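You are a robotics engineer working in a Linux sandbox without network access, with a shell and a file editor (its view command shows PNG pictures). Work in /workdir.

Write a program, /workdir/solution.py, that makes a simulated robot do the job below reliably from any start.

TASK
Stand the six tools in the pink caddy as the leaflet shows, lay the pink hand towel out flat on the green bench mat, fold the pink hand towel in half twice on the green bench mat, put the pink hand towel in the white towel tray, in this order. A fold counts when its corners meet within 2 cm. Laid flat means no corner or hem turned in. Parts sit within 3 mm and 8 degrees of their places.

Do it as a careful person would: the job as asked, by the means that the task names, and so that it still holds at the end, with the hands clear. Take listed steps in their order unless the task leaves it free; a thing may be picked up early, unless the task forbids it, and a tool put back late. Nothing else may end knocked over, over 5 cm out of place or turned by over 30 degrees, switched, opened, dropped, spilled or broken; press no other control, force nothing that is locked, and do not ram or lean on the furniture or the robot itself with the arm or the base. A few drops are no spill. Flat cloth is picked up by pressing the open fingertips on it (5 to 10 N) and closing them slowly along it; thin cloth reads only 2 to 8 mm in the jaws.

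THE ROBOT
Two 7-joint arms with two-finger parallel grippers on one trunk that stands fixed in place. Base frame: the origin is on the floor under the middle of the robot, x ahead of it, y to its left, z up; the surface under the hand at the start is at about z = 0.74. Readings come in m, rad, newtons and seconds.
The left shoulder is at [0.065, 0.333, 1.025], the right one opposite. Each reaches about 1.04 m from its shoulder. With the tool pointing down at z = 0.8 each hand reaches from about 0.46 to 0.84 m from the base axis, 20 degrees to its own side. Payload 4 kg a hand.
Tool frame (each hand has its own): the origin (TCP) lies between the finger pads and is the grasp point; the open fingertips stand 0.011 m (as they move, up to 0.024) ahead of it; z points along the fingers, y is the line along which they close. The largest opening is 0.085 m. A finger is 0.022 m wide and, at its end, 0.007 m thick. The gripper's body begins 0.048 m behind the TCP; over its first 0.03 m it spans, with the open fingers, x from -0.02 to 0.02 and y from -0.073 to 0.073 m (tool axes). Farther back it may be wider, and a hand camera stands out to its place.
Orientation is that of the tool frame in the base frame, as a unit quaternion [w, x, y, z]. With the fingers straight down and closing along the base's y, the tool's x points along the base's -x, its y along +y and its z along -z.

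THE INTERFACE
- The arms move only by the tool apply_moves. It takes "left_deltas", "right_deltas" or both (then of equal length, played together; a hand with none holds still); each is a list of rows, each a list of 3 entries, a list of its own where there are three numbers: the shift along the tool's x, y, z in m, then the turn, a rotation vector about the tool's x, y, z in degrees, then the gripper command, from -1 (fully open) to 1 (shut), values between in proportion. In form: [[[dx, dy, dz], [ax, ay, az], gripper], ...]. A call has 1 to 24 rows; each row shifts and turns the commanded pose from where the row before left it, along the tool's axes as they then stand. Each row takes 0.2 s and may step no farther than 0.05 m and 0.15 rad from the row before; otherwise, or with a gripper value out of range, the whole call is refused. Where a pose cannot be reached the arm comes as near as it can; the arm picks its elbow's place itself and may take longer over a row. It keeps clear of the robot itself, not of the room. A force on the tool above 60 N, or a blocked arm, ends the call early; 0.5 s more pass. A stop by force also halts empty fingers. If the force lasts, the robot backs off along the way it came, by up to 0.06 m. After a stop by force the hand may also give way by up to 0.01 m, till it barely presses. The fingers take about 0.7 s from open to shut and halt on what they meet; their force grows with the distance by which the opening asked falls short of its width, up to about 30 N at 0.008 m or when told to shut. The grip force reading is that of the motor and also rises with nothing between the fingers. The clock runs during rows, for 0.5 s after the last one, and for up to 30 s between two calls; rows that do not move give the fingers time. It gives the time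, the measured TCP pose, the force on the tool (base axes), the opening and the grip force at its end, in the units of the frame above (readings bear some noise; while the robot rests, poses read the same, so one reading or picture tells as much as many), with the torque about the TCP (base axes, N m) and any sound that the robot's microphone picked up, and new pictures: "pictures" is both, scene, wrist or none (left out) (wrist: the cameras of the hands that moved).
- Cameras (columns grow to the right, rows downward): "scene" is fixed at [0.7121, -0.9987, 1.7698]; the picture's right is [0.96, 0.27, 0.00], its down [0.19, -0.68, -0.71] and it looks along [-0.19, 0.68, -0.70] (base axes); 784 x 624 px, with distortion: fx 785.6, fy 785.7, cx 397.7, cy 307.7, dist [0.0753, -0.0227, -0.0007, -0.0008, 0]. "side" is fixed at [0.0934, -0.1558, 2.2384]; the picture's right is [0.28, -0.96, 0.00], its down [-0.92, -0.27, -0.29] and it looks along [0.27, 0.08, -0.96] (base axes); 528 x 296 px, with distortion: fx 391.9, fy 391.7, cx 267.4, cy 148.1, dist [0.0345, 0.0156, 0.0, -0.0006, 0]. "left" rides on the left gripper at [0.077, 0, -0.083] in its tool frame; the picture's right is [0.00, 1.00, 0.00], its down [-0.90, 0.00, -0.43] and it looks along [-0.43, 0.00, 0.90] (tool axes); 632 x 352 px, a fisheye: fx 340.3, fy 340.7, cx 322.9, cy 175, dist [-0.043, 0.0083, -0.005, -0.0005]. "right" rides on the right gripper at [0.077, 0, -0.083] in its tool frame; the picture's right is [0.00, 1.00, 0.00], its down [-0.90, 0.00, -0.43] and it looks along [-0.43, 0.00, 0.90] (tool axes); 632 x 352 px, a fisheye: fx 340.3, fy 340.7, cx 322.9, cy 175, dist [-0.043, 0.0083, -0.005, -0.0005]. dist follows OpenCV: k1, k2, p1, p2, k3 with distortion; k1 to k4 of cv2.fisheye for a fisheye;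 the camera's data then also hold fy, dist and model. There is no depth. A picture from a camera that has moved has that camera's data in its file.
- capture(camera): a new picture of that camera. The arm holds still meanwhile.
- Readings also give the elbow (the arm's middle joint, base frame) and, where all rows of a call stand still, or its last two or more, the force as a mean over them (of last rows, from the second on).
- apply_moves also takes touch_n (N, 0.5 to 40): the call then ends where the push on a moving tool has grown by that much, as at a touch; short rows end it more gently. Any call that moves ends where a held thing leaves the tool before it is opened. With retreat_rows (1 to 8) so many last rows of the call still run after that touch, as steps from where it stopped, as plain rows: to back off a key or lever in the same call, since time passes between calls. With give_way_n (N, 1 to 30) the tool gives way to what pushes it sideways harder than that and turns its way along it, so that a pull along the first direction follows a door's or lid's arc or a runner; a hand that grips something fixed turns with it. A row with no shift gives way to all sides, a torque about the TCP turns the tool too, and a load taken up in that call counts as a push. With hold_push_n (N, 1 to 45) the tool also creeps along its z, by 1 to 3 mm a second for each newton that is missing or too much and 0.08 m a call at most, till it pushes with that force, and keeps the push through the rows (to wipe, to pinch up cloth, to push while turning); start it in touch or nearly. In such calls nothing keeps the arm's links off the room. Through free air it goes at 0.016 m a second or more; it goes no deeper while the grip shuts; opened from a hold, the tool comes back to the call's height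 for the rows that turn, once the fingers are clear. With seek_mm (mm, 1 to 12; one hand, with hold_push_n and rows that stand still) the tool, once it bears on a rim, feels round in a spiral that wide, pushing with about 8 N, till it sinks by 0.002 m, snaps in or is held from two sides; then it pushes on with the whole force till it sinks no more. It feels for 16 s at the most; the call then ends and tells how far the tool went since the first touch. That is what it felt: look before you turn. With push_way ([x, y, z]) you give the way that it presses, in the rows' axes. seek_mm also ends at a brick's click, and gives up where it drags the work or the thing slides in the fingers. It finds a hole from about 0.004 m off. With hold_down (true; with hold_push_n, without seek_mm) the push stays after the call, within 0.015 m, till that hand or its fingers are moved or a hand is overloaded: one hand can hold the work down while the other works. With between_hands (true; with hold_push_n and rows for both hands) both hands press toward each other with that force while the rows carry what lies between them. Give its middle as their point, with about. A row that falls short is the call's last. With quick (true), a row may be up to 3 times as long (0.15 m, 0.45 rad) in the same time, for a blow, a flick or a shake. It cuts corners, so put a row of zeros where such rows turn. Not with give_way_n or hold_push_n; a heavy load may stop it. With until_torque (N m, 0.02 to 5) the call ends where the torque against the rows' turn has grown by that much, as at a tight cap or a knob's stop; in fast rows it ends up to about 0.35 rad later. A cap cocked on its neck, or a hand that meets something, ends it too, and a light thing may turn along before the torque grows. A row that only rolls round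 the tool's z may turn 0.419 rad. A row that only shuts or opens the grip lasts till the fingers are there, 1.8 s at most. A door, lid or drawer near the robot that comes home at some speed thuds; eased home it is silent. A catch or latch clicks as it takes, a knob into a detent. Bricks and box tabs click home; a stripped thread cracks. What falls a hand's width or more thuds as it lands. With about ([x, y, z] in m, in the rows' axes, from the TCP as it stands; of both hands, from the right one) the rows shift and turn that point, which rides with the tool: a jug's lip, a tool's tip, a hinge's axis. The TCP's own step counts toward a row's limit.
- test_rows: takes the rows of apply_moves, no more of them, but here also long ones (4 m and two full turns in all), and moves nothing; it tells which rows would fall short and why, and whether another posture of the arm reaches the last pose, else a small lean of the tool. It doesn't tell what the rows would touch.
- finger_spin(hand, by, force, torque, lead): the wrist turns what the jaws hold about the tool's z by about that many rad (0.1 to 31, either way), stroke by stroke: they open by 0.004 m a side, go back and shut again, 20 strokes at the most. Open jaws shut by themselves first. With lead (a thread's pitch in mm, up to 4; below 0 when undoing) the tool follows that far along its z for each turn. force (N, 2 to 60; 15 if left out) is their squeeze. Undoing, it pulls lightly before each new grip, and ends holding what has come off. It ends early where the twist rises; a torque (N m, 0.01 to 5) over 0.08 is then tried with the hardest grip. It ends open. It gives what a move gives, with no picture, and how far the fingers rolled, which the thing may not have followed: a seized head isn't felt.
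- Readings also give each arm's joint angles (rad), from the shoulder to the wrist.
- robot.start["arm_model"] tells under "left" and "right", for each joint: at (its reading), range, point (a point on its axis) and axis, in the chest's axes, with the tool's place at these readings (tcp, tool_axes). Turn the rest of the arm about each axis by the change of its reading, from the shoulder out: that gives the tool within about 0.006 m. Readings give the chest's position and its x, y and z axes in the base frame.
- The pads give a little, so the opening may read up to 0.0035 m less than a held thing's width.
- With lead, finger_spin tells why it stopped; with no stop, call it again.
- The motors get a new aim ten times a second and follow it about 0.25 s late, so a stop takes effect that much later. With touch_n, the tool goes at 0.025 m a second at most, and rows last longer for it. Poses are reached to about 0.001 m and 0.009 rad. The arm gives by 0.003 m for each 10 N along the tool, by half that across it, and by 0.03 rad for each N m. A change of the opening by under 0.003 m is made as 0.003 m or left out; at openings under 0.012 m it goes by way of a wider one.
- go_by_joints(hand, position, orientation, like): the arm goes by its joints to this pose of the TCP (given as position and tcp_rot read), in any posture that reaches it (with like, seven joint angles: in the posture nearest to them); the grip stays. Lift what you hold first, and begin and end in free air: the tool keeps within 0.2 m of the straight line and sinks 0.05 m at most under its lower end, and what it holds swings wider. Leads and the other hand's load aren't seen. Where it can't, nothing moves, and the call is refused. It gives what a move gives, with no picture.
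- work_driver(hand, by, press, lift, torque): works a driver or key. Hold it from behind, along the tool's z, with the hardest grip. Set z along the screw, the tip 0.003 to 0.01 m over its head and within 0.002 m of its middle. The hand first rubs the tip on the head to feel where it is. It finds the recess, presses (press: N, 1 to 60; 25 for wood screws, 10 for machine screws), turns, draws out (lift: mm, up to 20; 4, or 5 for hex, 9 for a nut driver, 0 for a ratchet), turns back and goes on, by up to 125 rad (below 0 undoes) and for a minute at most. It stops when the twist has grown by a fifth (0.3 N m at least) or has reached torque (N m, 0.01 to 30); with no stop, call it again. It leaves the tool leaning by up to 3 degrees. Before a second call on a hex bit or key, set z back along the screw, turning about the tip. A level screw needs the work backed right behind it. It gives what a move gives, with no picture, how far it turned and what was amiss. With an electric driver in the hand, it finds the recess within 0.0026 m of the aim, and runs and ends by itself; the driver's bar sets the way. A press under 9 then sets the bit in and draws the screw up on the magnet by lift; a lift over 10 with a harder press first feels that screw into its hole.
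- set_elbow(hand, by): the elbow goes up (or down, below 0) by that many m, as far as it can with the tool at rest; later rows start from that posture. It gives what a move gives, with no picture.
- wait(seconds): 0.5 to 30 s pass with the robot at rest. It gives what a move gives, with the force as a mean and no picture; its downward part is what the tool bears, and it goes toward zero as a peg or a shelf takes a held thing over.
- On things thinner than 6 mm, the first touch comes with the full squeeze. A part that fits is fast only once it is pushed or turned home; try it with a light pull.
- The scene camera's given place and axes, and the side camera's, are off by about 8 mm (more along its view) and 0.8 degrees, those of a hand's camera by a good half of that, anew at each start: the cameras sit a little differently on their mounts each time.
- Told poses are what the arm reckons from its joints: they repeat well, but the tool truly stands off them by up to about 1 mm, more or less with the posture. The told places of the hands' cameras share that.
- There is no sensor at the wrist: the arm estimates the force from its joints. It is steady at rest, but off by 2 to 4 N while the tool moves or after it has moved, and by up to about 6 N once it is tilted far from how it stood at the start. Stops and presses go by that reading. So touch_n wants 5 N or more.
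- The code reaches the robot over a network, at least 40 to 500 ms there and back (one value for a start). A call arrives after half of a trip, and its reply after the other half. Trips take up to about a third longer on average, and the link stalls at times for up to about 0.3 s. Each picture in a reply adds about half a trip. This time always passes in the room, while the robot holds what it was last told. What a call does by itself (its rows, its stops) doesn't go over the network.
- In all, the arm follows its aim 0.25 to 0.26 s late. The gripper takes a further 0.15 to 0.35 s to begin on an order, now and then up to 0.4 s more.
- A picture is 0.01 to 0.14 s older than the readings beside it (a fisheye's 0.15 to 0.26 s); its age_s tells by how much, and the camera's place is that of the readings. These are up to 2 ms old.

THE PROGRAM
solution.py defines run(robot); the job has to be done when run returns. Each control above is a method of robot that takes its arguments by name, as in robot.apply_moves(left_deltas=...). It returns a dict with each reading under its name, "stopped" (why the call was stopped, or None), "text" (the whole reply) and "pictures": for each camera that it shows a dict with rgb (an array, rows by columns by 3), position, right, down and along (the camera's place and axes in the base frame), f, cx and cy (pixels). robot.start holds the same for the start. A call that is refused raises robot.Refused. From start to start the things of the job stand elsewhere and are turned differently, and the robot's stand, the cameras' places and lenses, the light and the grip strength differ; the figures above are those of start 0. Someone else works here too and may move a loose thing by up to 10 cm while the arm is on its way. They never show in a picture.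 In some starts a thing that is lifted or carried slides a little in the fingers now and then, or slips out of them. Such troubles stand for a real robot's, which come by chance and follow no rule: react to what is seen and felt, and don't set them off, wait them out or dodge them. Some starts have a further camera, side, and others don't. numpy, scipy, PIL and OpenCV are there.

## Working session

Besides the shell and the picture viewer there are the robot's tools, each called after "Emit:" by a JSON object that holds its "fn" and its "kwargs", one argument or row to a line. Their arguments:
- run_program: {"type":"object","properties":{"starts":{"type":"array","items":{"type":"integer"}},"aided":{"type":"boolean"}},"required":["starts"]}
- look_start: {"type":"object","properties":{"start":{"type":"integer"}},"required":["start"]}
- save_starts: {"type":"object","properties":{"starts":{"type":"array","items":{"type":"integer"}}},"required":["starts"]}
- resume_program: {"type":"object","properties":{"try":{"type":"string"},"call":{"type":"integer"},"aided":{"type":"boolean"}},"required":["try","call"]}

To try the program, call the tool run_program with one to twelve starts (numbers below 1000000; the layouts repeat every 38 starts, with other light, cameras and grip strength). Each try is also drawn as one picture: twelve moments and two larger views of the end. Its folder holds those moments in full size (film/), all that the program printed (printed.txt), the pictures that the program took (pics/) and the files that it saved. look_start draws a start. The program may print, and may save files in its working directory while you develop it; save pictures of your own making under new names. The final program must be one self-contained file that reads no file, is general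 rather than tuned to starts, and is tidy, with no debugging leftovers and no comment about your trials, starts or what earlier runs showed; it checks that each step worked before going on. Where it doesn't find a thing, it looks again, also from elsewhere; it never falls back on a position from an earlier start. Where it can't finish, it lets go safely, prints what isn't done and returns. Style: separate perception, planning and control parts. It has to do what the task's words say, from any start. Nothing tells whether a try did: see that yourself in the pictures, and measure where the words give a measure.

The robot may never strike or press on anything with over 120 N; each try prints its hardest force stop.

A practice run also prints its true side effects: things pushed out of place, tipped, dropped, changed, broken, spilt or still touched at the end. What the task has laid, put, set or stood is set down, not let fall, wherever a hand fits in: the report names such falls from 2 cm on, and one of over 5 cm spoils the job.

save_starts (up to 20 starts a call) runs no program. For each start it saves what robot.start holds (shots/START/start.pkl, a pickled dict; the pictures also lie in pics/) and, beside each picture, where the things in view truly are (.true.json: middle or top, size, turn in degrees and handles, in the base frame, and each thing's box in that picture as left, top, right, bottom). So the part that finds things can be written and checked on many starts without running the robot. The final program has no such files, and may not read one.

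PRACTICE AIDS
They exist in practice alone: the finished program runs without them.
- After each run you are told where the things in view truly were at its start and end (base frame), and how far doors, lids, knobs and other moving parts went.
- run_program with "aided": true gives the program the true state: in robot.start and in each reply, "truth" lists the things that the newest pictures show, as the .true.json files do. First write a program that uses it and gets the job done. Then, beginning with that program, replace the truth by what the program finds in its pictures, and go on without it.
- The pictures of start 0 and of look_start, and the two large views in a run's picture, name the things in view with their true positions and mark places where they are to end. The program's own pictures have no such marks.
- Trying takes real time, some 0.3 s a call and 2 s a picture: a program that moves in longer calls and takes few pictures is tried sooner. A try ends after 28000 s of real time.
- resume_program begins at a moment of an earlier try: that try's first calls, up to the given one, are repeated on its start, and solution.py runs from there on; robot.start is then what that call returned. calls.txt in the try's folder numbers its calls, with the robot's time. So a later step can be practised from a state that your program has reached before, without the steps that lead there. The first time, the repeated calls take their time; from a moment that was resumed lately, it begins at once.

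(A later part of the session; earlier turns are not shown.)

Emit:
{"fn": "run_program", "kwargs": {
  "starts": [290,293,28,29,30,31,32,33,34,35,36,37],
  "aided": false
}}

```text
start 290: the program ran to its end; ended at 1244 s after 527 calls; force stops 0; side effects: none; picture: runs/073_start290/film.png
truly, at the start (base frame, m): manicure caddy middle [0.573, 0.344, 0.76], turned 90.0 degrees; almond oil bottle middle [0.352, 0.249, 0.78], turned 87.0 degrees; shine block middle [0.413, 0.123, 0.789], turned -94.0 degrees; glass nail file middle [0.416, 0.163, 0.806], turned -94.0 degrees; dusting brush middle [0.466, 0.127, 0.789], turned -142.0 degrees; corrector pen middle [0.423, 0.245, 0.8], turned -94.0 degrees; balm stick middle [0.424, 0.285, 0.781], turned -94.0 degrees; pink hand towel middle [0.46, -0.14, 0.759], its own corners [[0.454, -0.104, 0.743], [0.386, -0.21, 0.743], [0.575, -0.218, 0.759], [0.589, -0.026, 0.744]], 40% lying open; green bench mat top [0.538, -0.12, 0.74], turned -90.0 degrees; towel tray top [0.507, -0.337, 0.744], turned -84.0 degrees; white towel tray middle [0.507, -0.337, 0.755], turned -84.0 degrees; left manicure caddy parts board middle [0.42, 0.225, 0.752], turned -94.0 degrees
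truly, at the end (base frame, m): manicure caddy middle [0.573, 0.344, 0.76], turned 90.0 degrees; almond oil bottle middle [0.572, 0.249, 0.792], turned 86.0 degrees; shine block middle [0.572, 0.289, 0.797], turned -90.0 degrees; glass nail file middle [0.571, 0.326, 0.815], turned -90.0 degrees; dusting brush middle [0.573, 0.36, 0.802], turned -151.0 degrees; corrector pen middle [0.574, 0.397, 0.808], turned -150.0 degrees; balm stick middle [0.573, 0.438, 0.789], turned 90.0 degrees; pink hand towel middle [0.505, -0.363, 0.758], its own corners [[0.412, -0.31, 0.762], [0.412, -0.333, 0.749], [0.418, -0.326, 0.752], [0.404, -0.305, 0.752]], 27% lying open; green bench mat top [0.538, -0.12, 0.74], turned -90.0 degrees; towel tray top [0.507, -0.343, 0.744], turned -85.0 degrees; left manicure caddy parts board middle [0.42, 0.225, 0.752], turned -94.0 degrees; white towel tray middle [0.507, -0.343, 0.755], turned -85.0 degrees

start 293: the program ran to its end; ended at 657 s after 267 calls; force stops 0; side effects: none; picture: runs/073_start293/film.png
truly, at the start (base frame, m): manicure caddy middle [0.549, 0.468, 0.76], turned -19.0 degrees; almond oil bottle middle [0.299, 0.432, 0.78], turned -148.0 degrees; shine block middle [0.423, 0.326, 0.785], turned 30.0 degrees; glass nail file middle [0.363, 0.299, 0.806], turned -88.0 degrees; dusting brush middle [0.359, 0.464, 0.793], turned -88.0 degrees; corrector pen middle [0.362, 0.381, 0.8], turned -88.0 degrees; balm stick middle [0.36, 0.421, 0.781], turned -88.0 degrees; pink hand towel middle [0.485, 0.031, 0.757], its own corners [[0.473, 0.061, 0.743], [0.416, -0.041, 0.743], [0.622, -0.021, 0.743], [0.576, 0.17, 0.745]], 42% lying open; green bench mat top [0.488, 0.03, 0.74],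 turned -90.0 degrees; towel tray top [0.48, -0.206, 0.744], turned -104.0 degrees; left manicure caddy parts board middle [0.362, 0.361, 0.752], turned -88.0 degrees; white towel tray middle [0.48, -0.206, 0.755], turned -104.0 degrees
truly, at the end (base frame, m): manicure caddy middle [0.549, 0.468, 0.76], turned -19.0 degrees; almond oil bottle middle [0.459, 0.5, 0.792], turned -137.0 degrees; shine block middle [0.497, 0.486, 0.797], turned -19.0 degrees; glass nail file middle [0.531, 0.473, 0.815], turned -19.0 degrees; dusting brush middle [0.566, 0.463, 0.802], turned -79.0 degrees; corrector pen middle [0.602, 0.448, 0.808], turned -139.0 degrees; balm stick middle [0.638, 0.437, 0.789], turned -19.0 degrees; pink hand towel middle [0.477, -0.212, 0.758], its own corners [[0.569, -0.168, 0.749], [0.577, -0.157, 0.753], [0.575, -0.172, 0.765], [0.572, -0.176, 0.747]], 26% lying open; green bench mat top [0.488, 0.03, 0.74], turned -90.0 degrees; towel tray top [0.48, -0.206, 0.744], turned -104.0 degrees; left manicure caddy parts board middle [0.361, 0.361, 0.752], turned -88.0 degrees; white towel tray middle [0.48, -0.206, 0.755], turned -104.0 degrees

start 28: the program ran to its end; ended at 667 s after 290 calls; force stops 0; side effects: none; picture: runs/073_start28/film.png
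truly, at the start (base frame, m): manicure caddy middle [0.782, 0.319, 0.76], turned 125.0 degrees; almond oil bottle middle [0.553, 0.268, 0.78], turned 25.0 degrees; shine block middle [0.654, 0.226, 0.785], turned -1.0 degrees; glass nail file middle [0.609, 0.303, 0.806], turned -90.0 degrees; dusting brush middle [0.558, 0.451, 0.789], turned -3.0 degrees; corrector pen middle [0.61, 0.385, 0.8], turned -90.0 degrees; balm stick middle [0.609, 0.425, 0.781], turned -90.0 degrees; pink hand towel middle [0.668, -0.008, 0.755], its own corners [[0.662, 0.03, 0.743], [0.586, -0.068, 0.743], [0.797, -0.081, 0.743], [0.787, 0.115, 0.744]], 45% lying open; green bench mat top [0.738, 0.03, 0.74], turned -90.0 degrees; towel tray top [0.713, -0.275, 0.744], turned -64.0 degrees; left manicure caddy parts board middle [0.609, 0.365, 0.752], turned -90.0 degrees
truly, at the end (base frame, m): manicure caddy middle [0.782, 0.319, 0.76], turned 125.0 degrees; almond oil bottle middle [0.837, 0.241, 0.792], turned 31.0 degrees; shine block middle [0.814, 0.274, 0.797], turned 35.0 degrees; glass nail file middle [0.792, 0.304, 0.815], turned -55.0 degrees; dusting brush middle [0.772, 0.333, 0.802], turned 5.0 degrees; corrector pen middle [0.752, 0.363, 0.808], turned -115.0 degrees; balm stick middle [0.727, 0.396, 0.789], turned -55.0 degrees; pink hand towel middle [0.714, -0.276, 0.757], its own corners [[0.763, -0.179, 0.753], [0.763, -0.177, 0.758], [0.763, -0.19, 0.765], [0.765, -0.185, 0.747]], 27% lying open; green bench mat top [0.738, 0.03, 0.74], turned -90.0 degrees; towel tray top [0.713, -0.275, 0.744], turned -64.0 degrees; left manicure caddy parts board middle [0.608, 0.365, 0.752], turned -90.0 degrees; white towel tray middle [0.713, -0.275, 0.755],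 turned -64.0 degrees

start 29: the program ran to its end; ended at 12 s after 1 calls; force stops 0; side effects: none; picture: runs/073_start29/film.png
truly, at the start (base frame, m): manicure caddy middle [0.787, -0.335, 0.76], turned -127.0 degrees; almond oil bottle middle [0.65, -0.186, 0.784], turned -128.0 degrees; shine block middle [0.6, -0.249, 0.789], turned -128.0 degrees; glass nail file middle [0.625, -0.218, 0.806], turned -128.0 degrees; dusting brush middle [0.766, -0.169, 0.789], turned -9.0 degrees; corrector pen middle [0.677, -0.154, 0.8], turned -128.0 degrees; balm stick middle [0.7, -0.122, 0.781], turned -128.0 degrees; pink hand towel middle [0.499, -0.595, 0.758], its own corners [[0.511, -0.566, 0.743], [0.397, -0.595, 0.744], [0.561, -0.73, 0.743], [0.662, -0.585, 0.745]], 41% lying open; green bench mat top [0.508, -0.536, 0.74], turned -135.0 degrees; towel tray top [0.32, -0.715, 0.744], turned -158.0 degrees; white towel tray middle [0.32, -0.715, 0.755], turned -158.0 degrees; left manicure caddy parts board middle [0.663, -0.169, 0.752], turned -128.0 degrees
truly, at the end (base frame, m): manicure caddy middle [0.787, -0.335, 0.76], turned -127.0 degrees; almond oil bottle middle [0.65, -0.186, 0.784], turned -128.0 degrees; shine block middle [0.6, -0.249, 0.789], turned -128.0 degrees; glass nail file middle [0.625, -0.218, 0.806], turned -128.0 degrees; dusting brush middle [0.766, -0.169, 0.789], turned -9.0 degrees; corrector pen middle [0.677, -0.154, 0.8], turned -128.0 degrees; balm stick middle [0.7, -0.122, 0.781], turned -128.0 degrees; pink hand towel middle [0.499, -0.595, 0.758], its own corners [[0.511, -0.566, 0.743], [0.397, -0.595, 0.744], [0.561, -0.73, 0.743], [0.662, -0.585, 0.745]], 41% lying open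; green bench mat top [0.508, -0.536, 0.74], turned -135.0 degrees; towel tray top [0.32, -0.715, 0.744], turned -158.0 degrees; white towel tray middle [0.32, -0.715, 0.755], turned -158.0 degrees; manicure caddy leaflet middle [0.779, -0.765, 0.873], turned -154.0 degrees; left manicure caddy parts board middle [0.663, -0.169, 0.752], turned -128.0 degrees
Stopped, as the caddy was not found. Not done: standing the almond oil bottle in the caddy; standing the shine block in the caddy; standing the dusting brush in the caddy; standing the glass nail file in the caddy; standing the balm stick in the caddy; standing the corrector pen in the caddy; laying the towel out flat; folding it twice; putting it in the tray.

start 30: the program ran to its end; ended at 524 s after 240 calls; force stops 0; side effects: none; picture: runs/073_start30/film.png
truly, at the start (base frame, m): manicure caddy middle [0.577, 0.204, 0.76], turned 100.0 degrees; almond oil bottle middle [0.352, 0.098, 0.78], turned 89.0 degrees; shine block middle [0.468, 0.254, 0.785], turned 74.0 degrees; glass nail file middle [0.408, 0.148, 0.806], turned -90.0 degrees; dusting brush middle [0.409, 0.345, 0.789], turned -76.0 degrees; corrector pen middle [0.409, 0.23, 0.8], turned -90.0 degrees; balm stick middle [0.408, 0.27, 0.781], turned -90.0 degrees; pink hand towel middle [0.48, -0.196, 0.757], its own corners [[0.467, -0.172, 0.743], [0.396, -0.262, 0.743], [0.603, -0.319, 0.743], [0.612, -0.083, 0.745]], 46% lying open; green bench mat top [0.538, -0.12, 0.74], turned -90.0 degrees; towel tray top [0.572, -0.428, 0.744], turned -95.0 degrees; left manicure caddy parts board middle [0.408, 0.21, 0.752], turned -90.0 degrees
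truly, at the end (base frame, m): manicure caddy middle [0.577, 0.204, 0.76], turned 100.0 degrees; almond oil bottle middle [0.593, 0.111, 0.792], turned 99.0 degrees; shine block middle [0.586, 0.15, 0.797], turned 100.0 degrees; glass nail file middle [0.58, 0.186, 0.815], turned -80.0 degrees; dusting brush middle [0.574, 0.221, 0.802], turned -80.0 degrees; corrector pen middle [0.569, 0.257, 0.808], turned -140.0 degrees; balm stick middle [0.561, 0.297, 0.789], turned -80.0 degrees; pink hand towel middle [0.568, -0.434, 0.757], its own corners [[0.491, -0.363, 0.747], [0.496, -0.364, 0.768], [0.49, -0.356, 0.758], [0.497, -0.354, 0.751]], 26% lying open; green bench mat top [0.538, -0.12, 0.74], turned -90.0 degrees; towel tray top [0.572, -0.428, 0.744], turned -95.0 degrees; left manicure caddy parts board middle [0.408, 0.211, 0.752], turned -90.0 degrees; white towel tray middle [0.572, -0.428, 0.755], turned -95.0 degrees

start 31: the program ran to its end; ended at 740 s after 308 calls; force stops 0; side effects: none; picture: runs/073_start31/film.png
truly, at the start (base frame, m): manicure caddy middle [0.754, 0.387, 0.76], turned -86.0 degrees; almond oil bottle middle [0.629, 0.369, 0.78], turned 143.0 degrees; shine block middle [0.573, 0.253, 0.789], turned -90.0 degrees; glass nail file middle [0.573, 0.293, 0.806], turned -90.0 degrees; dusting brush middle [0.574, 0.458, 0.793], turned -90.0 degrees; corrector pen middle [0.575, 0.375, 0.8], turned -90.0 degrees; balm stick middle [0.574, 0.415, 0.781], turned -90.0 degrees; pink hand towel middle [0.703, -0.007, 0.758], its own corners [[0.687, 0.023, 0.743], [0.639, -0.089, 0.745], [0.83, -0.016, 0.743], [0.718, 0.11, 0.747]], 33% lying open; green bench mat top [0.738, 0.03, 0.74],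 turned -90.0 degrees; towel tray top [0.736, -0.327, 0.744], turned -84.0 degrees; left manicure caddy parts board middle [0.573, 0.355, 0.752], turned -90.0 degrees
truly, at the end (base frame, m): manicure caddy middle [0.754, 0.387, 0.76], turned -86.0 degrees; almond oil bottle middle [0.748, 0.482, 0.792], turned 147.0 degrees; shine block middle [0.751, 0.443, 0.797], turned -86.0 degrees; glass nail file middle [0.752, 0.406, 0.815], turned -86.0 degrees; dusting brush middle [0.755, 0.37, 0.802], turned -86.0 degrees; corrector pen middle [0.759, 0.333, 0.808], turned -86.0 degrees; balm stick middle [0.76, 0.293, 0.789], turned -87.0 degrees; pink hand towel middle [0.728, -0.334, 0.757], its own corners [[0.631, -0.281, 0.758], [0.633, -0.285, 0.752], [0.63, -0.293, 0.747], [0.636, -0.291, 0.764]], 26% lying open; green bench mat top [0.738, 0.03, 0.74], turned -90.0 degrees; towel tray top [0.736, -0.327, 0.744], turned -84.0 degrees; left manicure caddy parts board middle [0.573, 0.355, 0.752], turned -90.0 degrees; white towel tray middle [0.736, -0.327, 0.755], turned -84.0 degrees

start 32: the program ran to its end; ended at 1488 s after 528 calls; force stops 0; side effects: none; picture: runs/073_start32/film.png
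truly, at the start (base frame, m): manicure caddy middle [0.697, 0.287, 0.76], turned 45.0 degrees; almond oil bottle middle [0.519, 0.245, 0.784], turned -90.0 degrees; shine block middle [0.46, 0.225, 0.785], turned 10.0 degrees; glass nail file middle [0.519, 0.204, 0.806], turned -90.0 degrees; dusting brush middle [0.453, 0.39, 0.789], turned 143.0 degrees; corrector pen middle [0.52, 0.286, 0.8], turned -90.0 degrees; balm stick middle [0.519, 0.326, 0.781], turned -90.0 degrees; pink hand towel middle [0.609, -0.072, 0.759], its own corners [[0.608, -0.039, 0.743], [0.529, -0.134, 0.743], [0.709, -0.173, 0.759], [0.749, 0.029, 0.746]], 41% lying open; green bench mat top [0.638, -0.02, 0.74], turned -90.0 degrees; towel tray top [0.589, -0.274, 0.744], turned -95.0 degrees; left manicure caddy parts board middle [0.519, 0.266, 0.752], turned -90.0 degrees; white towel tray middle [0.589, -0.274, 0.755], turned -95.0 degrees
truly, at the end (base frame, m): manicure caddy middle [0.697, 0.287, 0.76], turned 45.0 degrees; almond oil bottle middle [0.629, 0.22, 0.792], turned -82.0 degrees; shine block middle [0.658, 0.248, 0.797], turned 45.0 degrees; glass nail file middle [0.685, 0.273, 0.815], turned -135.0 degrees; dusting brush middle [0.709, 0.299, 0.802], turned 165.0 degrees; corrector pen middle [0.738, 0.326, 0.808], turned -75.0 degrees; balm stick middle [0.764, 0.353, 0.789], turned -136.0 degrees; pink hand towel middle [0.582, -0.283, 0.758], its own corners [[0.512, -0.21, 0.753], [0.502, -0.209, 0.759], [0.501, -0.218, 0.764], [0.5, -0.216, 0.751]], 26% lying open; green bench mat top [0.638, -0.02, 0.74], turned -90.0 degrees; towel tray top [0.589, -0.277, 0.744], turned -94.0 degrees; left manicure caddy parts board middle [0.519, 0.267, 0.752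], turned -90.0 degrees; white towel tray middle [0.589, -0.277, 0.755], turned -94.0 degrees

start 33: the program ran to its end; ended at 691 s after 264 calls; force stops 0; side effects: none; picture: runs/073_start33/film.png
truly, at the start (base frame, m): manicure caddy middle [0.582, 0.225, 0.76], turned -84.0 degrees; almond oil bottle middle [0.386, 0.366, 0.78], turned 97.0 degrees; shine block middle [0.473, 0.184, 0.789], turned -87.0 degrees; glass nail file middle [0.471, 0.224, 0.806], turned -87.0 degrees; dusting brush middle [0.399, 0.235, 0.789], turned 81.0 degrees; corrector pen middle [0.469, 0.306, 0.8], turned -87.0 degrees; balm stick middle [0.466, 0.346, 0.781], turned -87.0 degrees; pink hand towel middle [0.603, -0.122, 0.757], its own corners [[0.588, -0.096, 0.743], [0.544, -0.207, 0.746], [0.746, -0.178, 0.743], [0.714, 0.015, 0.745]], 44% lying open; green bench mat top [0.588, -0.07, 0.74], turned -90.0 degrees; towel tray top [0.549, -0.384, 0.744], turned -68.0 degrees; left manicure caddy parts board middle [0.468, 0.286, 0.752], turned -87.0 degrees; white towel tray middle [0.549, -0.384, 0.755], turned -68.0 degrees
truly, at the end (base frame, m): manicure caddy middle [0.582, 0.226, 0.76], turned -85.0 degrees; almond oil bottle middle [0.574, 0.32, 0.792], turned 98.0 degrees; shine block middle [0.578, 0.281, 0.797], turned -85.0 degrees; glass nail file middle [0.581, 0.244, 0.815], turned -85.0 degrees; dusting brush middle [0.584, 0.209, 0.802], turned 95.0 degrees; corrector pen middle [0.589, 0.171, 0.808], turned -85.0 degrees; balm stick middle [0.591, 0.132, 0.789], turned -84.0 degrees; pink hand towel middle [0.55, -0.388, 0.756], its own corners [[0.602, -0.292, 0.752], [0.598, -0.288, 0.758], [0.595, -0.303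, 0.765], [0.61, -0.303, 0.747]], 27% lying open; green bench mat top [0.588, -0.07, 0.74], turned -90.0 degrees; towel tray top [0.549, -0.384, 0.744], turned -68.0 degrees; left manicure caddy parts board middle [0.468, 0.286, 0.752], turned -87.0 degrees; white towel tray middle [0.549, -0.384, 0.755], turned -68.0 degrees

start 34: the program ran to its end; ended at 686 s after 268 calls; force stops 0; side effects: none; picture: runs/073_start34/film.png
truly, at the start (base frame, m): manicure caddy middle [0.485, 0.438, 0.76], turned -95.0 degrees; almond oil bottle middle [0.358, 0.439, 0.784], turned -90.0 degrees; shine block middle [0.299, 0.341, 0.785], turned -130.0 degrees; glass nail file middle [0.358, 0.398, 0.806], turned -90.0 degrees; dusting brush middle [0.39, 0.597, 0.789], turned 21.0 degrees; corrector pen middle [0.359, 0.48, 0.8], turned -90.0 degrees; balm stick middle [0.358, 0.52, 0.781], turned -90.0 degrees; pink hand towel middle [0.436, 0.111, 0.758], its own corners [[0.413, 0.14, 0.743], [0.395, 0.017, 0.743], [0.589, 0.116, 0.743], [0.482, 0.271, 0.745]], 39% lying open; green bench mat top [0.488, 0.13, 0.74], turned -90.0 degrees; towel tray top [0.461, -0.177, 0.744], turned -95.0 degrees; left manicure caddy parts board middle [0.358, 0.46, 0.752], turned -90.0 degrees; white towel tray middle [0.461, -0.177, 0.755], turned -95.0 degrees
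truly, at the end (base frame, m): manicure caddy middle [0.485, 0.439, 0.76], turned -95.0 degrees; almond oil bottle middle [0.492, 0.533, 0.792], turned -94.0 degrees; shine block middle [0.49, 0.493, 0.797], turned -95.0 degrees; glass nail file middle [0.485, 0.457, 0.815], turned -95.0 degrees; dusting brush middle [0.484, 0.421, 0.802], turned 25.0 degrees; corrector pen middle [0.482, 0.384, 0.808], turned -94.0 degrees; balm stick middle [0.477, 0.345, 0.789], turned -95.0 degrees; pink hand towel middle [0.46, -0.185, 0.757], its own corners [[0.549, -0.127, 0.75], [0.552, -0.127, 0.756], [0.547, -0.136, 0.765], [0.553, -0.133, 0.747]], 25% lying open; green bench mat top [0.488, 0.13, 0.74], turned -90.0 degrees; towel tray top [0.461, -0.177, 0.744], turned -95.0 degrees; left manicure caddy parts board middle [0.358, 0.46, 0.752], turned -90.0 degrees; white towel tray middle [0.461, -0.177, 0.755], turned -95.0 degrees

start 35: the program ran to its end; ended at 608 s after 258 calls; force stops 0; side effects: none; picture: runs/073_start35/film.png
truly, at the start (base frame, m): manicure caddy middle [0.573, 0.259, 0.76], turned 48.0 degrees; almond oil bottle middle [0.408, 0.189, 0.784], turned -90.0 degrees; shine block middle [0.351, 0.235, 0.785], turned -126.0 degrees; glass nail file middle [0.408, 0.148, 0.806], turned -90.0 degrees; dusting brush middle [0.356, 0.169, 0.789], turned 64.0 degrees; corrector pen middle [0.409, 0.23, 0.8], turned -90.0 degrees; balm stick middle [0.408, 0.27, 0.781], turned -90.0 degrees; pink hand towel middle [0.477, -0.129, 0.759], its own corners [[0.449, -0.104, 0.743], [0.433, -0.223, 0.743], [0.637, -0.194, 0.743], [0.514, 0.033, 0.745]], 45% lying open; green bench mat top [0.538, -0.12, 0.74],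 turned -90.0 degrees; towel tray top [0.566, -0.345, 0.744], turned -92.0 degrees; left manicure caddy parts board middle [0.408, 0.21, 0.752], turned -90.0 degrees; white towel tray middle [0.566, -0.345, 0.755], turned -92.0 degrees
truly, at the end (base frame, m): manicure caddy middle [0.573, 0.259, 0.76], turned 48.0 degrees; almond oil bottle middle [0.509, 0.188, 0.792], turned -102.0 degrees; shine block middle [0.537, 0.218, 0.797], turned -42.0 degrees; glass nail file middle [0.56, 0.247, 0.815], turned -132.0 degrees; dusting brush middle [0.584, 0.272, 0.802], turned 48.0 degrees; corrector pen middle [0.612, 0.3, 0.808], turned -73.0 degrees; balm stick middle [0.636, 0.329, 0.789], turned -132.0 degrees; pink hand towel middle [0.566, -0.347, 0.757], its own corners [[0.495, -0.265, 0.758], [0.502, -0.261, 0.751], [0.491, -0.27, 0.747], [0.502, -0.273, 0.764]], 26% lying open; green bench mat top [0.538, -0.12, 0.74], turned -90.0 degrees; towel tray top [0.566, -0.345, 0.744], turned -92.0 degrees; left manicure caddy parts board middle [0.408, 0.21, 0.752], turned -90.0 degrees; white towel tray middle [0.566, -0.345, 0.755], turned -92.0 degrees

start 36: the program ran to its end; ended at 652 s after 264 calls; force stops 0; side effects: none; picture: runs/073_start36/film.png
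truly, at the start (base frame, m): manicure caddy middle [0.576, 0.248, 0.76], turned 39.0 degrees; almond oil bottle middle [0.407, 0.182, 0.784], turned -89.0 degrees; shine block middle [0.348, 0.149, 0.785], turned -50.0 degrees; glass nail file middle [0.407, 0.141, 0.806], turned -89.0 degrees; dusting brush middle [0.365, 0.338, 0.789], turned 154.0 degrees; corrector pen middle [0.407, 0.223, 0.8], turned -89.0 degrees; balm stick middle [0.405, 0.263, 0.781], turned -89.0 degrees; pink hand towel middle [0.451, -0.118, 0.76], its own corners [[0.443, -0.09, 0.743], [0.394, -0.196, 0.743], [0.594, -0.131, 0.746], [0.452, -0.004, 0.765]], 33% lying open; green bench mat top [0.538, -0.12, 0.74], turned -90.0 degrees; towel tray top [0.534, -0.489, 0.744], turned -86.0 degrees; left manicure caddy parts board middle [0.406, 0.203, 0.752], turned -89.0 degrees; white towel tray middle [0.534, -0.489, 0.755], turned -86.0 degrees; manicure caddy leaflet middle [0.869, -0.167, 0.873], turned -74.0 degrees
truly, at the end (base frame, m): manicure caddy middle [0.576, 0.248, 0.76], turned 39.0 degrees; almond oil bottle middle [0.502, 0.188, 0.792], turned -81.0 degrees; shine block middle [0.533, 0.214, 0.797], turned -51.0 degrees; glass nail file middle [0.561, 0.238, 0.815], turned -141.0 degrees; dusting brush middle [0.589, 0.258, 0.802], turned 159.0 degrees; corrector pen middle [0.621, 0.283, 0.808], turned -81.0 degrees; balm stick middle [0.649, 0.307, 0.789], turned -142.0 degrees; pink hand towel middle [0.529, -0.498, 0.757], its own corners [[0.44, -0.447, 0.747], [0.447, -0.44, 0.764], [0.439, -0.435, 0.758], [0.441, -0.433, 0.753]], 26% lying open; green bench mat top [0.538, -0.12, 0.74], turned -90.0 degrees; towel tray top [0.534, -0.489, 0.744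], turned -86.0 degrees; left manicure caddy parts board middle [0.406, 0.204, 0.752], turned -89.0 degrees; white towel tray middle [0.534, -0.489, 0.755], turned -86.0 degrees

start 37: the program ran to its end; ended at 511 s after 197 calls; force stops 0; side effects: none; picture: runs/073_start37/film.png
truly, at the start (base frame, m): manicure caddy middle [0.641, 0.192, 0.76], turned -89.0 degrees; almond oil bottle middle [0.449, 0.182, 0.78], turned 84.0 degrees; shine block middle [0.508, 0.158, 0.789], turned -90.0 degrees; glass nail file middle [0.508, 0.198, 0.806], turned -90.0 degrees; dusting brush middle [0.564, 0.192, 0.789], turned 5.0 degrees; corrector pen middle [0.509, 0.28, 0.8], turned -90.0 degrees; balm stick middle [0.508, 0.32, 0.781], turned -90.0 degrees; pink hand towel middle [0.579, -0.05, 0.758], its own corners [[0.564, -0.017, 0.743], [0.515, -0.13, 0.743], [0.709, -0.157, 0.743], [0.694, 0.073, 0.757]], 44% lying open; green bench mat top [0.638, -0.07, 0.74], turned -90.0 degrees; towel tray top [0.616, -0.312, 0.744], turned -98.0 degrees; left manicure caddy parts board middle [0.508, 0.26, 0.752], turned -90.0 degrees; white towel tray middle [0.616, -0.312, 0.755], turned -98.0 degrees
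truly, at the end (base frame, m): manicure caddy middle [0.641, 0.192, 0.76], turned -89.0 degrees; almond oil bottle middle [0.639, 0.287, 0.792], turned 85.0 degrees; shine block middle [0.64, 0.248, 0.797], turned -89.0 degrees; glass nail file middle [0.64, 0.21, 0.815], turned -89.0 degrees; dusting brush middle [0.641, 0.175, 0.802], turned 33.0 degrees; corrector pen middle [0.643, 0.137, 0.808], turned -89.0 degrees; balm stick middle [0.643, 0.098, 0.789], turned -89.0 degrees; pink hand towel middle [0.61, -0.061, 0.743], its own corners [[0.449, 0.096, 0.744], [0.422, -0.179, 0.743], [0.772, -0.218, 0.743], [0.802, 0.058, 0.748]], 100% lying open; green bench mat top [0.638, -0.07, 0.74], turned -90.0 degrees; towel tray top [0.616, -0.312, 0.744], turned -98.0 degrees; left manicure caddy parts board middle [0.507, 0.26, 0.752], turned -90.0 degrees; white towel tray middle [0.616, -0.312, 0.755], turned -98.0 degrees
Stopped, as the towel's corners do not come together. Not done: folding it twice; putting it in the tray.
```

```bash
cd /workdir && ls runs/073_start29 runs/073_start29/pics && cat runs/073_start29/calls.txt | cut -c1-200 && cat runs/073_start37/calls.txt | tail -45 | cut -c1-160; sed -n 1,110p src/c_find.py
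```

```text
runs/073_start29:
calls.txt
film
film.png
pics
printed.txt
solution.py

runs/073_start29/pics:
000_left.json
000_left.png
000_right.json
000_right.png
000_scene.json
000_scene.png
000_side.json
000_side.png
1 11.6 s go_by_joints
153 373.9 s apply_moves
154 375.4 s apply_moves
155 377.9 s apply_moves
156 379.6 s apply_moves
157 381.1 s apply_moves
158 381.2 s capture
159 381.6 s capture
160 383.8 s apply_moves
161 390.1 s go_by_joints
162 391.6 s apply_moves
163 398.1 s go_by_joints
164 398.3 s capture
165 408.2 s apply_moves
166 408.3 s capture
167 417.6 s apply_moves
168 417.8 s capture
169 425.6 s apply_moves
170 425.8 s capture
171 429.0 s apply_moves
172 436.0 s go_by_joints
173 442.7 s go_by_joints
174 444.8 s apply_moves
175 446.8 s apply_moves
176 448.5 s apply_moves
177 450.2 s apply_moves
178 454.1 s apply_moves
179 455.8 s apply_moves
180 462.1 s apply_moves
181 463.5 s apply_moves
182 469.0 s apply_moves
183 469.9 s apply_moves
184 471.5 s apply_moves
185 474.0 s apply_moves
186 476.2 s apply_moves
187 477.9 s apply_moves
188 478.0 s capture
189 478.4 s capture
190 480.6 s apply_moves
191 487.0 s go_by_joints
192 488.5 s apply_moves
193 495.1 s go_by_joints
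194 495.3 s capture
195 507.1 s apply_moves
196 507.2 s capture
197 510.6 s go_by_joints


# ---------------------------------------------------------------- finding things


class Chart:
    """A grid over a part of the bench; rows run along x, columns along y."""

    def __init__(self, low, high, cell):
        self.low, self.cell = np.array(low[:2], float), cell
        self.xy = np.moveaxis(np.mgrid[low[0]:high[0]:cell, low[1]:high[1]:cell], 0, -1)

    def index(self, xy):
        """Column and row of places on the bench."""
        return ((np.asarray(xy)[..., :2] - self.low) / self.cell)[..., ::-1]

    def place(self, index):
        return self.low + np.asarray(index, float)[..., ::-1] * self.cell

    def shows(self, views, colours, z):
        points = at_height(self.xy, z)
        return np.max([view.shows(colour, points) for view in views for colour in colours], axis=0)


def bench_chart(mat, cell):
    return Chart(mat.p[:2] + [BENCH_FRONT - 0.02, -0.75], mat.p[:2] + [0.26, 0.63], cell)


def off_footprint(shape, pose, xy):
    """How far places on the bench lie outside an upright thing's footprint; below 0 inside."""
    solid = shape.solids[0]
    return (pose.to_local(at_height(xy, 0.0))[..., :2] @ solid.normals[:-2, :2].T - solid.offsets[:-2]).max(axis=-1)


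def best_stamp(shape, evidence, chart, yaws, band, ring):
    """Where the footprint has most evidence in a band inside its rim and least in a ring outside.

    Gives the pose and the difference of the two means.
    """
    count = math.ceil((np.linalg.norm(shape.footprint, axis=1).max() + ring) / chart.cell)
    stamp = np.moveaxis(np.mgrid[-count:count + 1, -count:count + 1], 0, -1) * chart.cell
    best = (None, -np.inf)
    for yaw in yaws:
        depth = off_footprint(shape, upright((0, 0), 0, yaw), stamp)
        inside, outside = ramp(depth, -band, 0, chart.cell), ramp(depth, 0, ring, chart.cell)
        kernel = (inside / inside.sum() - outside / outside.sum()).astype(np.float32)
        score = cv2.filter2D(evidence.astype(np.float32), -1, kernel, borderType=cv2.BORDER_CONSTANT)
        cell = np.unravel_index(score.argmax(), score.shape)
        if score[cell] > best[1]:
            best = (upright(chart.xy[cell], BENCH_Z, yaw), float(score[cell]))
    return best


def find_mat(views):
    chart = Chart((0.0, -0.8), (1.2, 0.8), 0.005)
    pose, score = best_stamp(MAT, chart.shows(views, ("mat", "towel"), BENCH_Z), chart, [0], 0.06, 0.04)
    return pose if score > 0.2 else None


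def find_holder(shape, views, things):
    """The caddy or the board; its holes tell which way round it stands."""
    chart = bench_chart(things[MAT], 0.004)
    evidence = chart.shows(views, [shape.solids[0].colour], BENCH_Z + 0.7 * shape.height)
    pose, score = best_stamp(shape, evidence, chart, range(0, 180, 4), 0.025, 0.02)
    if score < 0.25:
        return None
    fits = [track(shape, pose @ Pose(np.zeros(3), rot("z", turn)), views, things, (12, 8, 5, 3, 2), (0.01, 0.01, 0.1))
            for turn in (0, 180)]
    pose, fit = max(fits, key=lambda found: found[1].met)
    return pose if fit.share > 0.25 else None


def shows_both_ends(view, shape, pose):
    ends = np.outer([-1, 1], [shape.footprint[:, 0].max() + 0.01, 0, 0]) + UP * shape.height
    return view.covers(pose.to_world(ends)).min() > 0.5


def find_tray(view, mat):
    """The tray, by the thin bright line of its rim."""
    chart = bench_chart(mat, 0.0025)
    _, saturation, light = view.image_tones
    ridge = cv2.morphologyEx(np.log(light), cv2.MORPH_TOPHAT, np.ones((7, 7), np.uint8))
    ridge = np.minimum(ridge / 0.1, 1.0) * (saturation < 0.15) * (light > 0.7) * view.usable
    evidence = sample(ridge.astype(np.float32), view.project(at_height(chart.xy, BENCH_Z + TRAY.height)))
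    pose, score = best_stamp(TRAY, evidence, chart, np.arange(-90, 90, 1.5), 0.004, 0.012)
    return pose if score > 0.25 else None


def likeness(tool, feet, axis, views):
    """How well the views show a tool with its foot at each of these places and its top along the axis."""
    score = {solid.colour: np.zeros(len(feet)) for solid in tool.solids}
    count = {solid.colour: np.zeros(len(feet)) for solid in tool.solids}
    for view in views:
        front = view.pose.p - feet - axis * tool.height / 2
        front = unit(front - (front @ axis)[:, None] * axis)
        side = np.cross(axis, front)
        for solid in tool.solids:
            near, far = solid.offsets[:-2].min(), np.linalg.norm(solid.corners[:, :2], axis=1).max() + 0.004
            probes = [(feet + z * axis + near * front, [feet + z * axis + sign * far * side for sign in (-1, 1)], 1)
                      for z in np.arange(solid.z0 + 0.004, solid.z1, 0.008)]
            if solid is tool.solids[-1]:
                top = feet + tool.height * axis
                probes.append((top, [top - far * front + 0.003 * axis], 3))
            for inside, outside, weight in probes:
                beside = np.mean([view.shows(solid.colour, p) for p in outside], axis=0) * (solid.colour != "white")
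                score[solid.colour] += weight * view.shows(solid.colour, inside) * (1 - 0.7 * beside)
                count[solid.colour] += weight * view.covers(inside)
    shares = [score[colour] / (count[colour] + 1) for colour in score]
    return (np.mean(shares, axis=0) + np.min(shares, axis=0)) / 2
```

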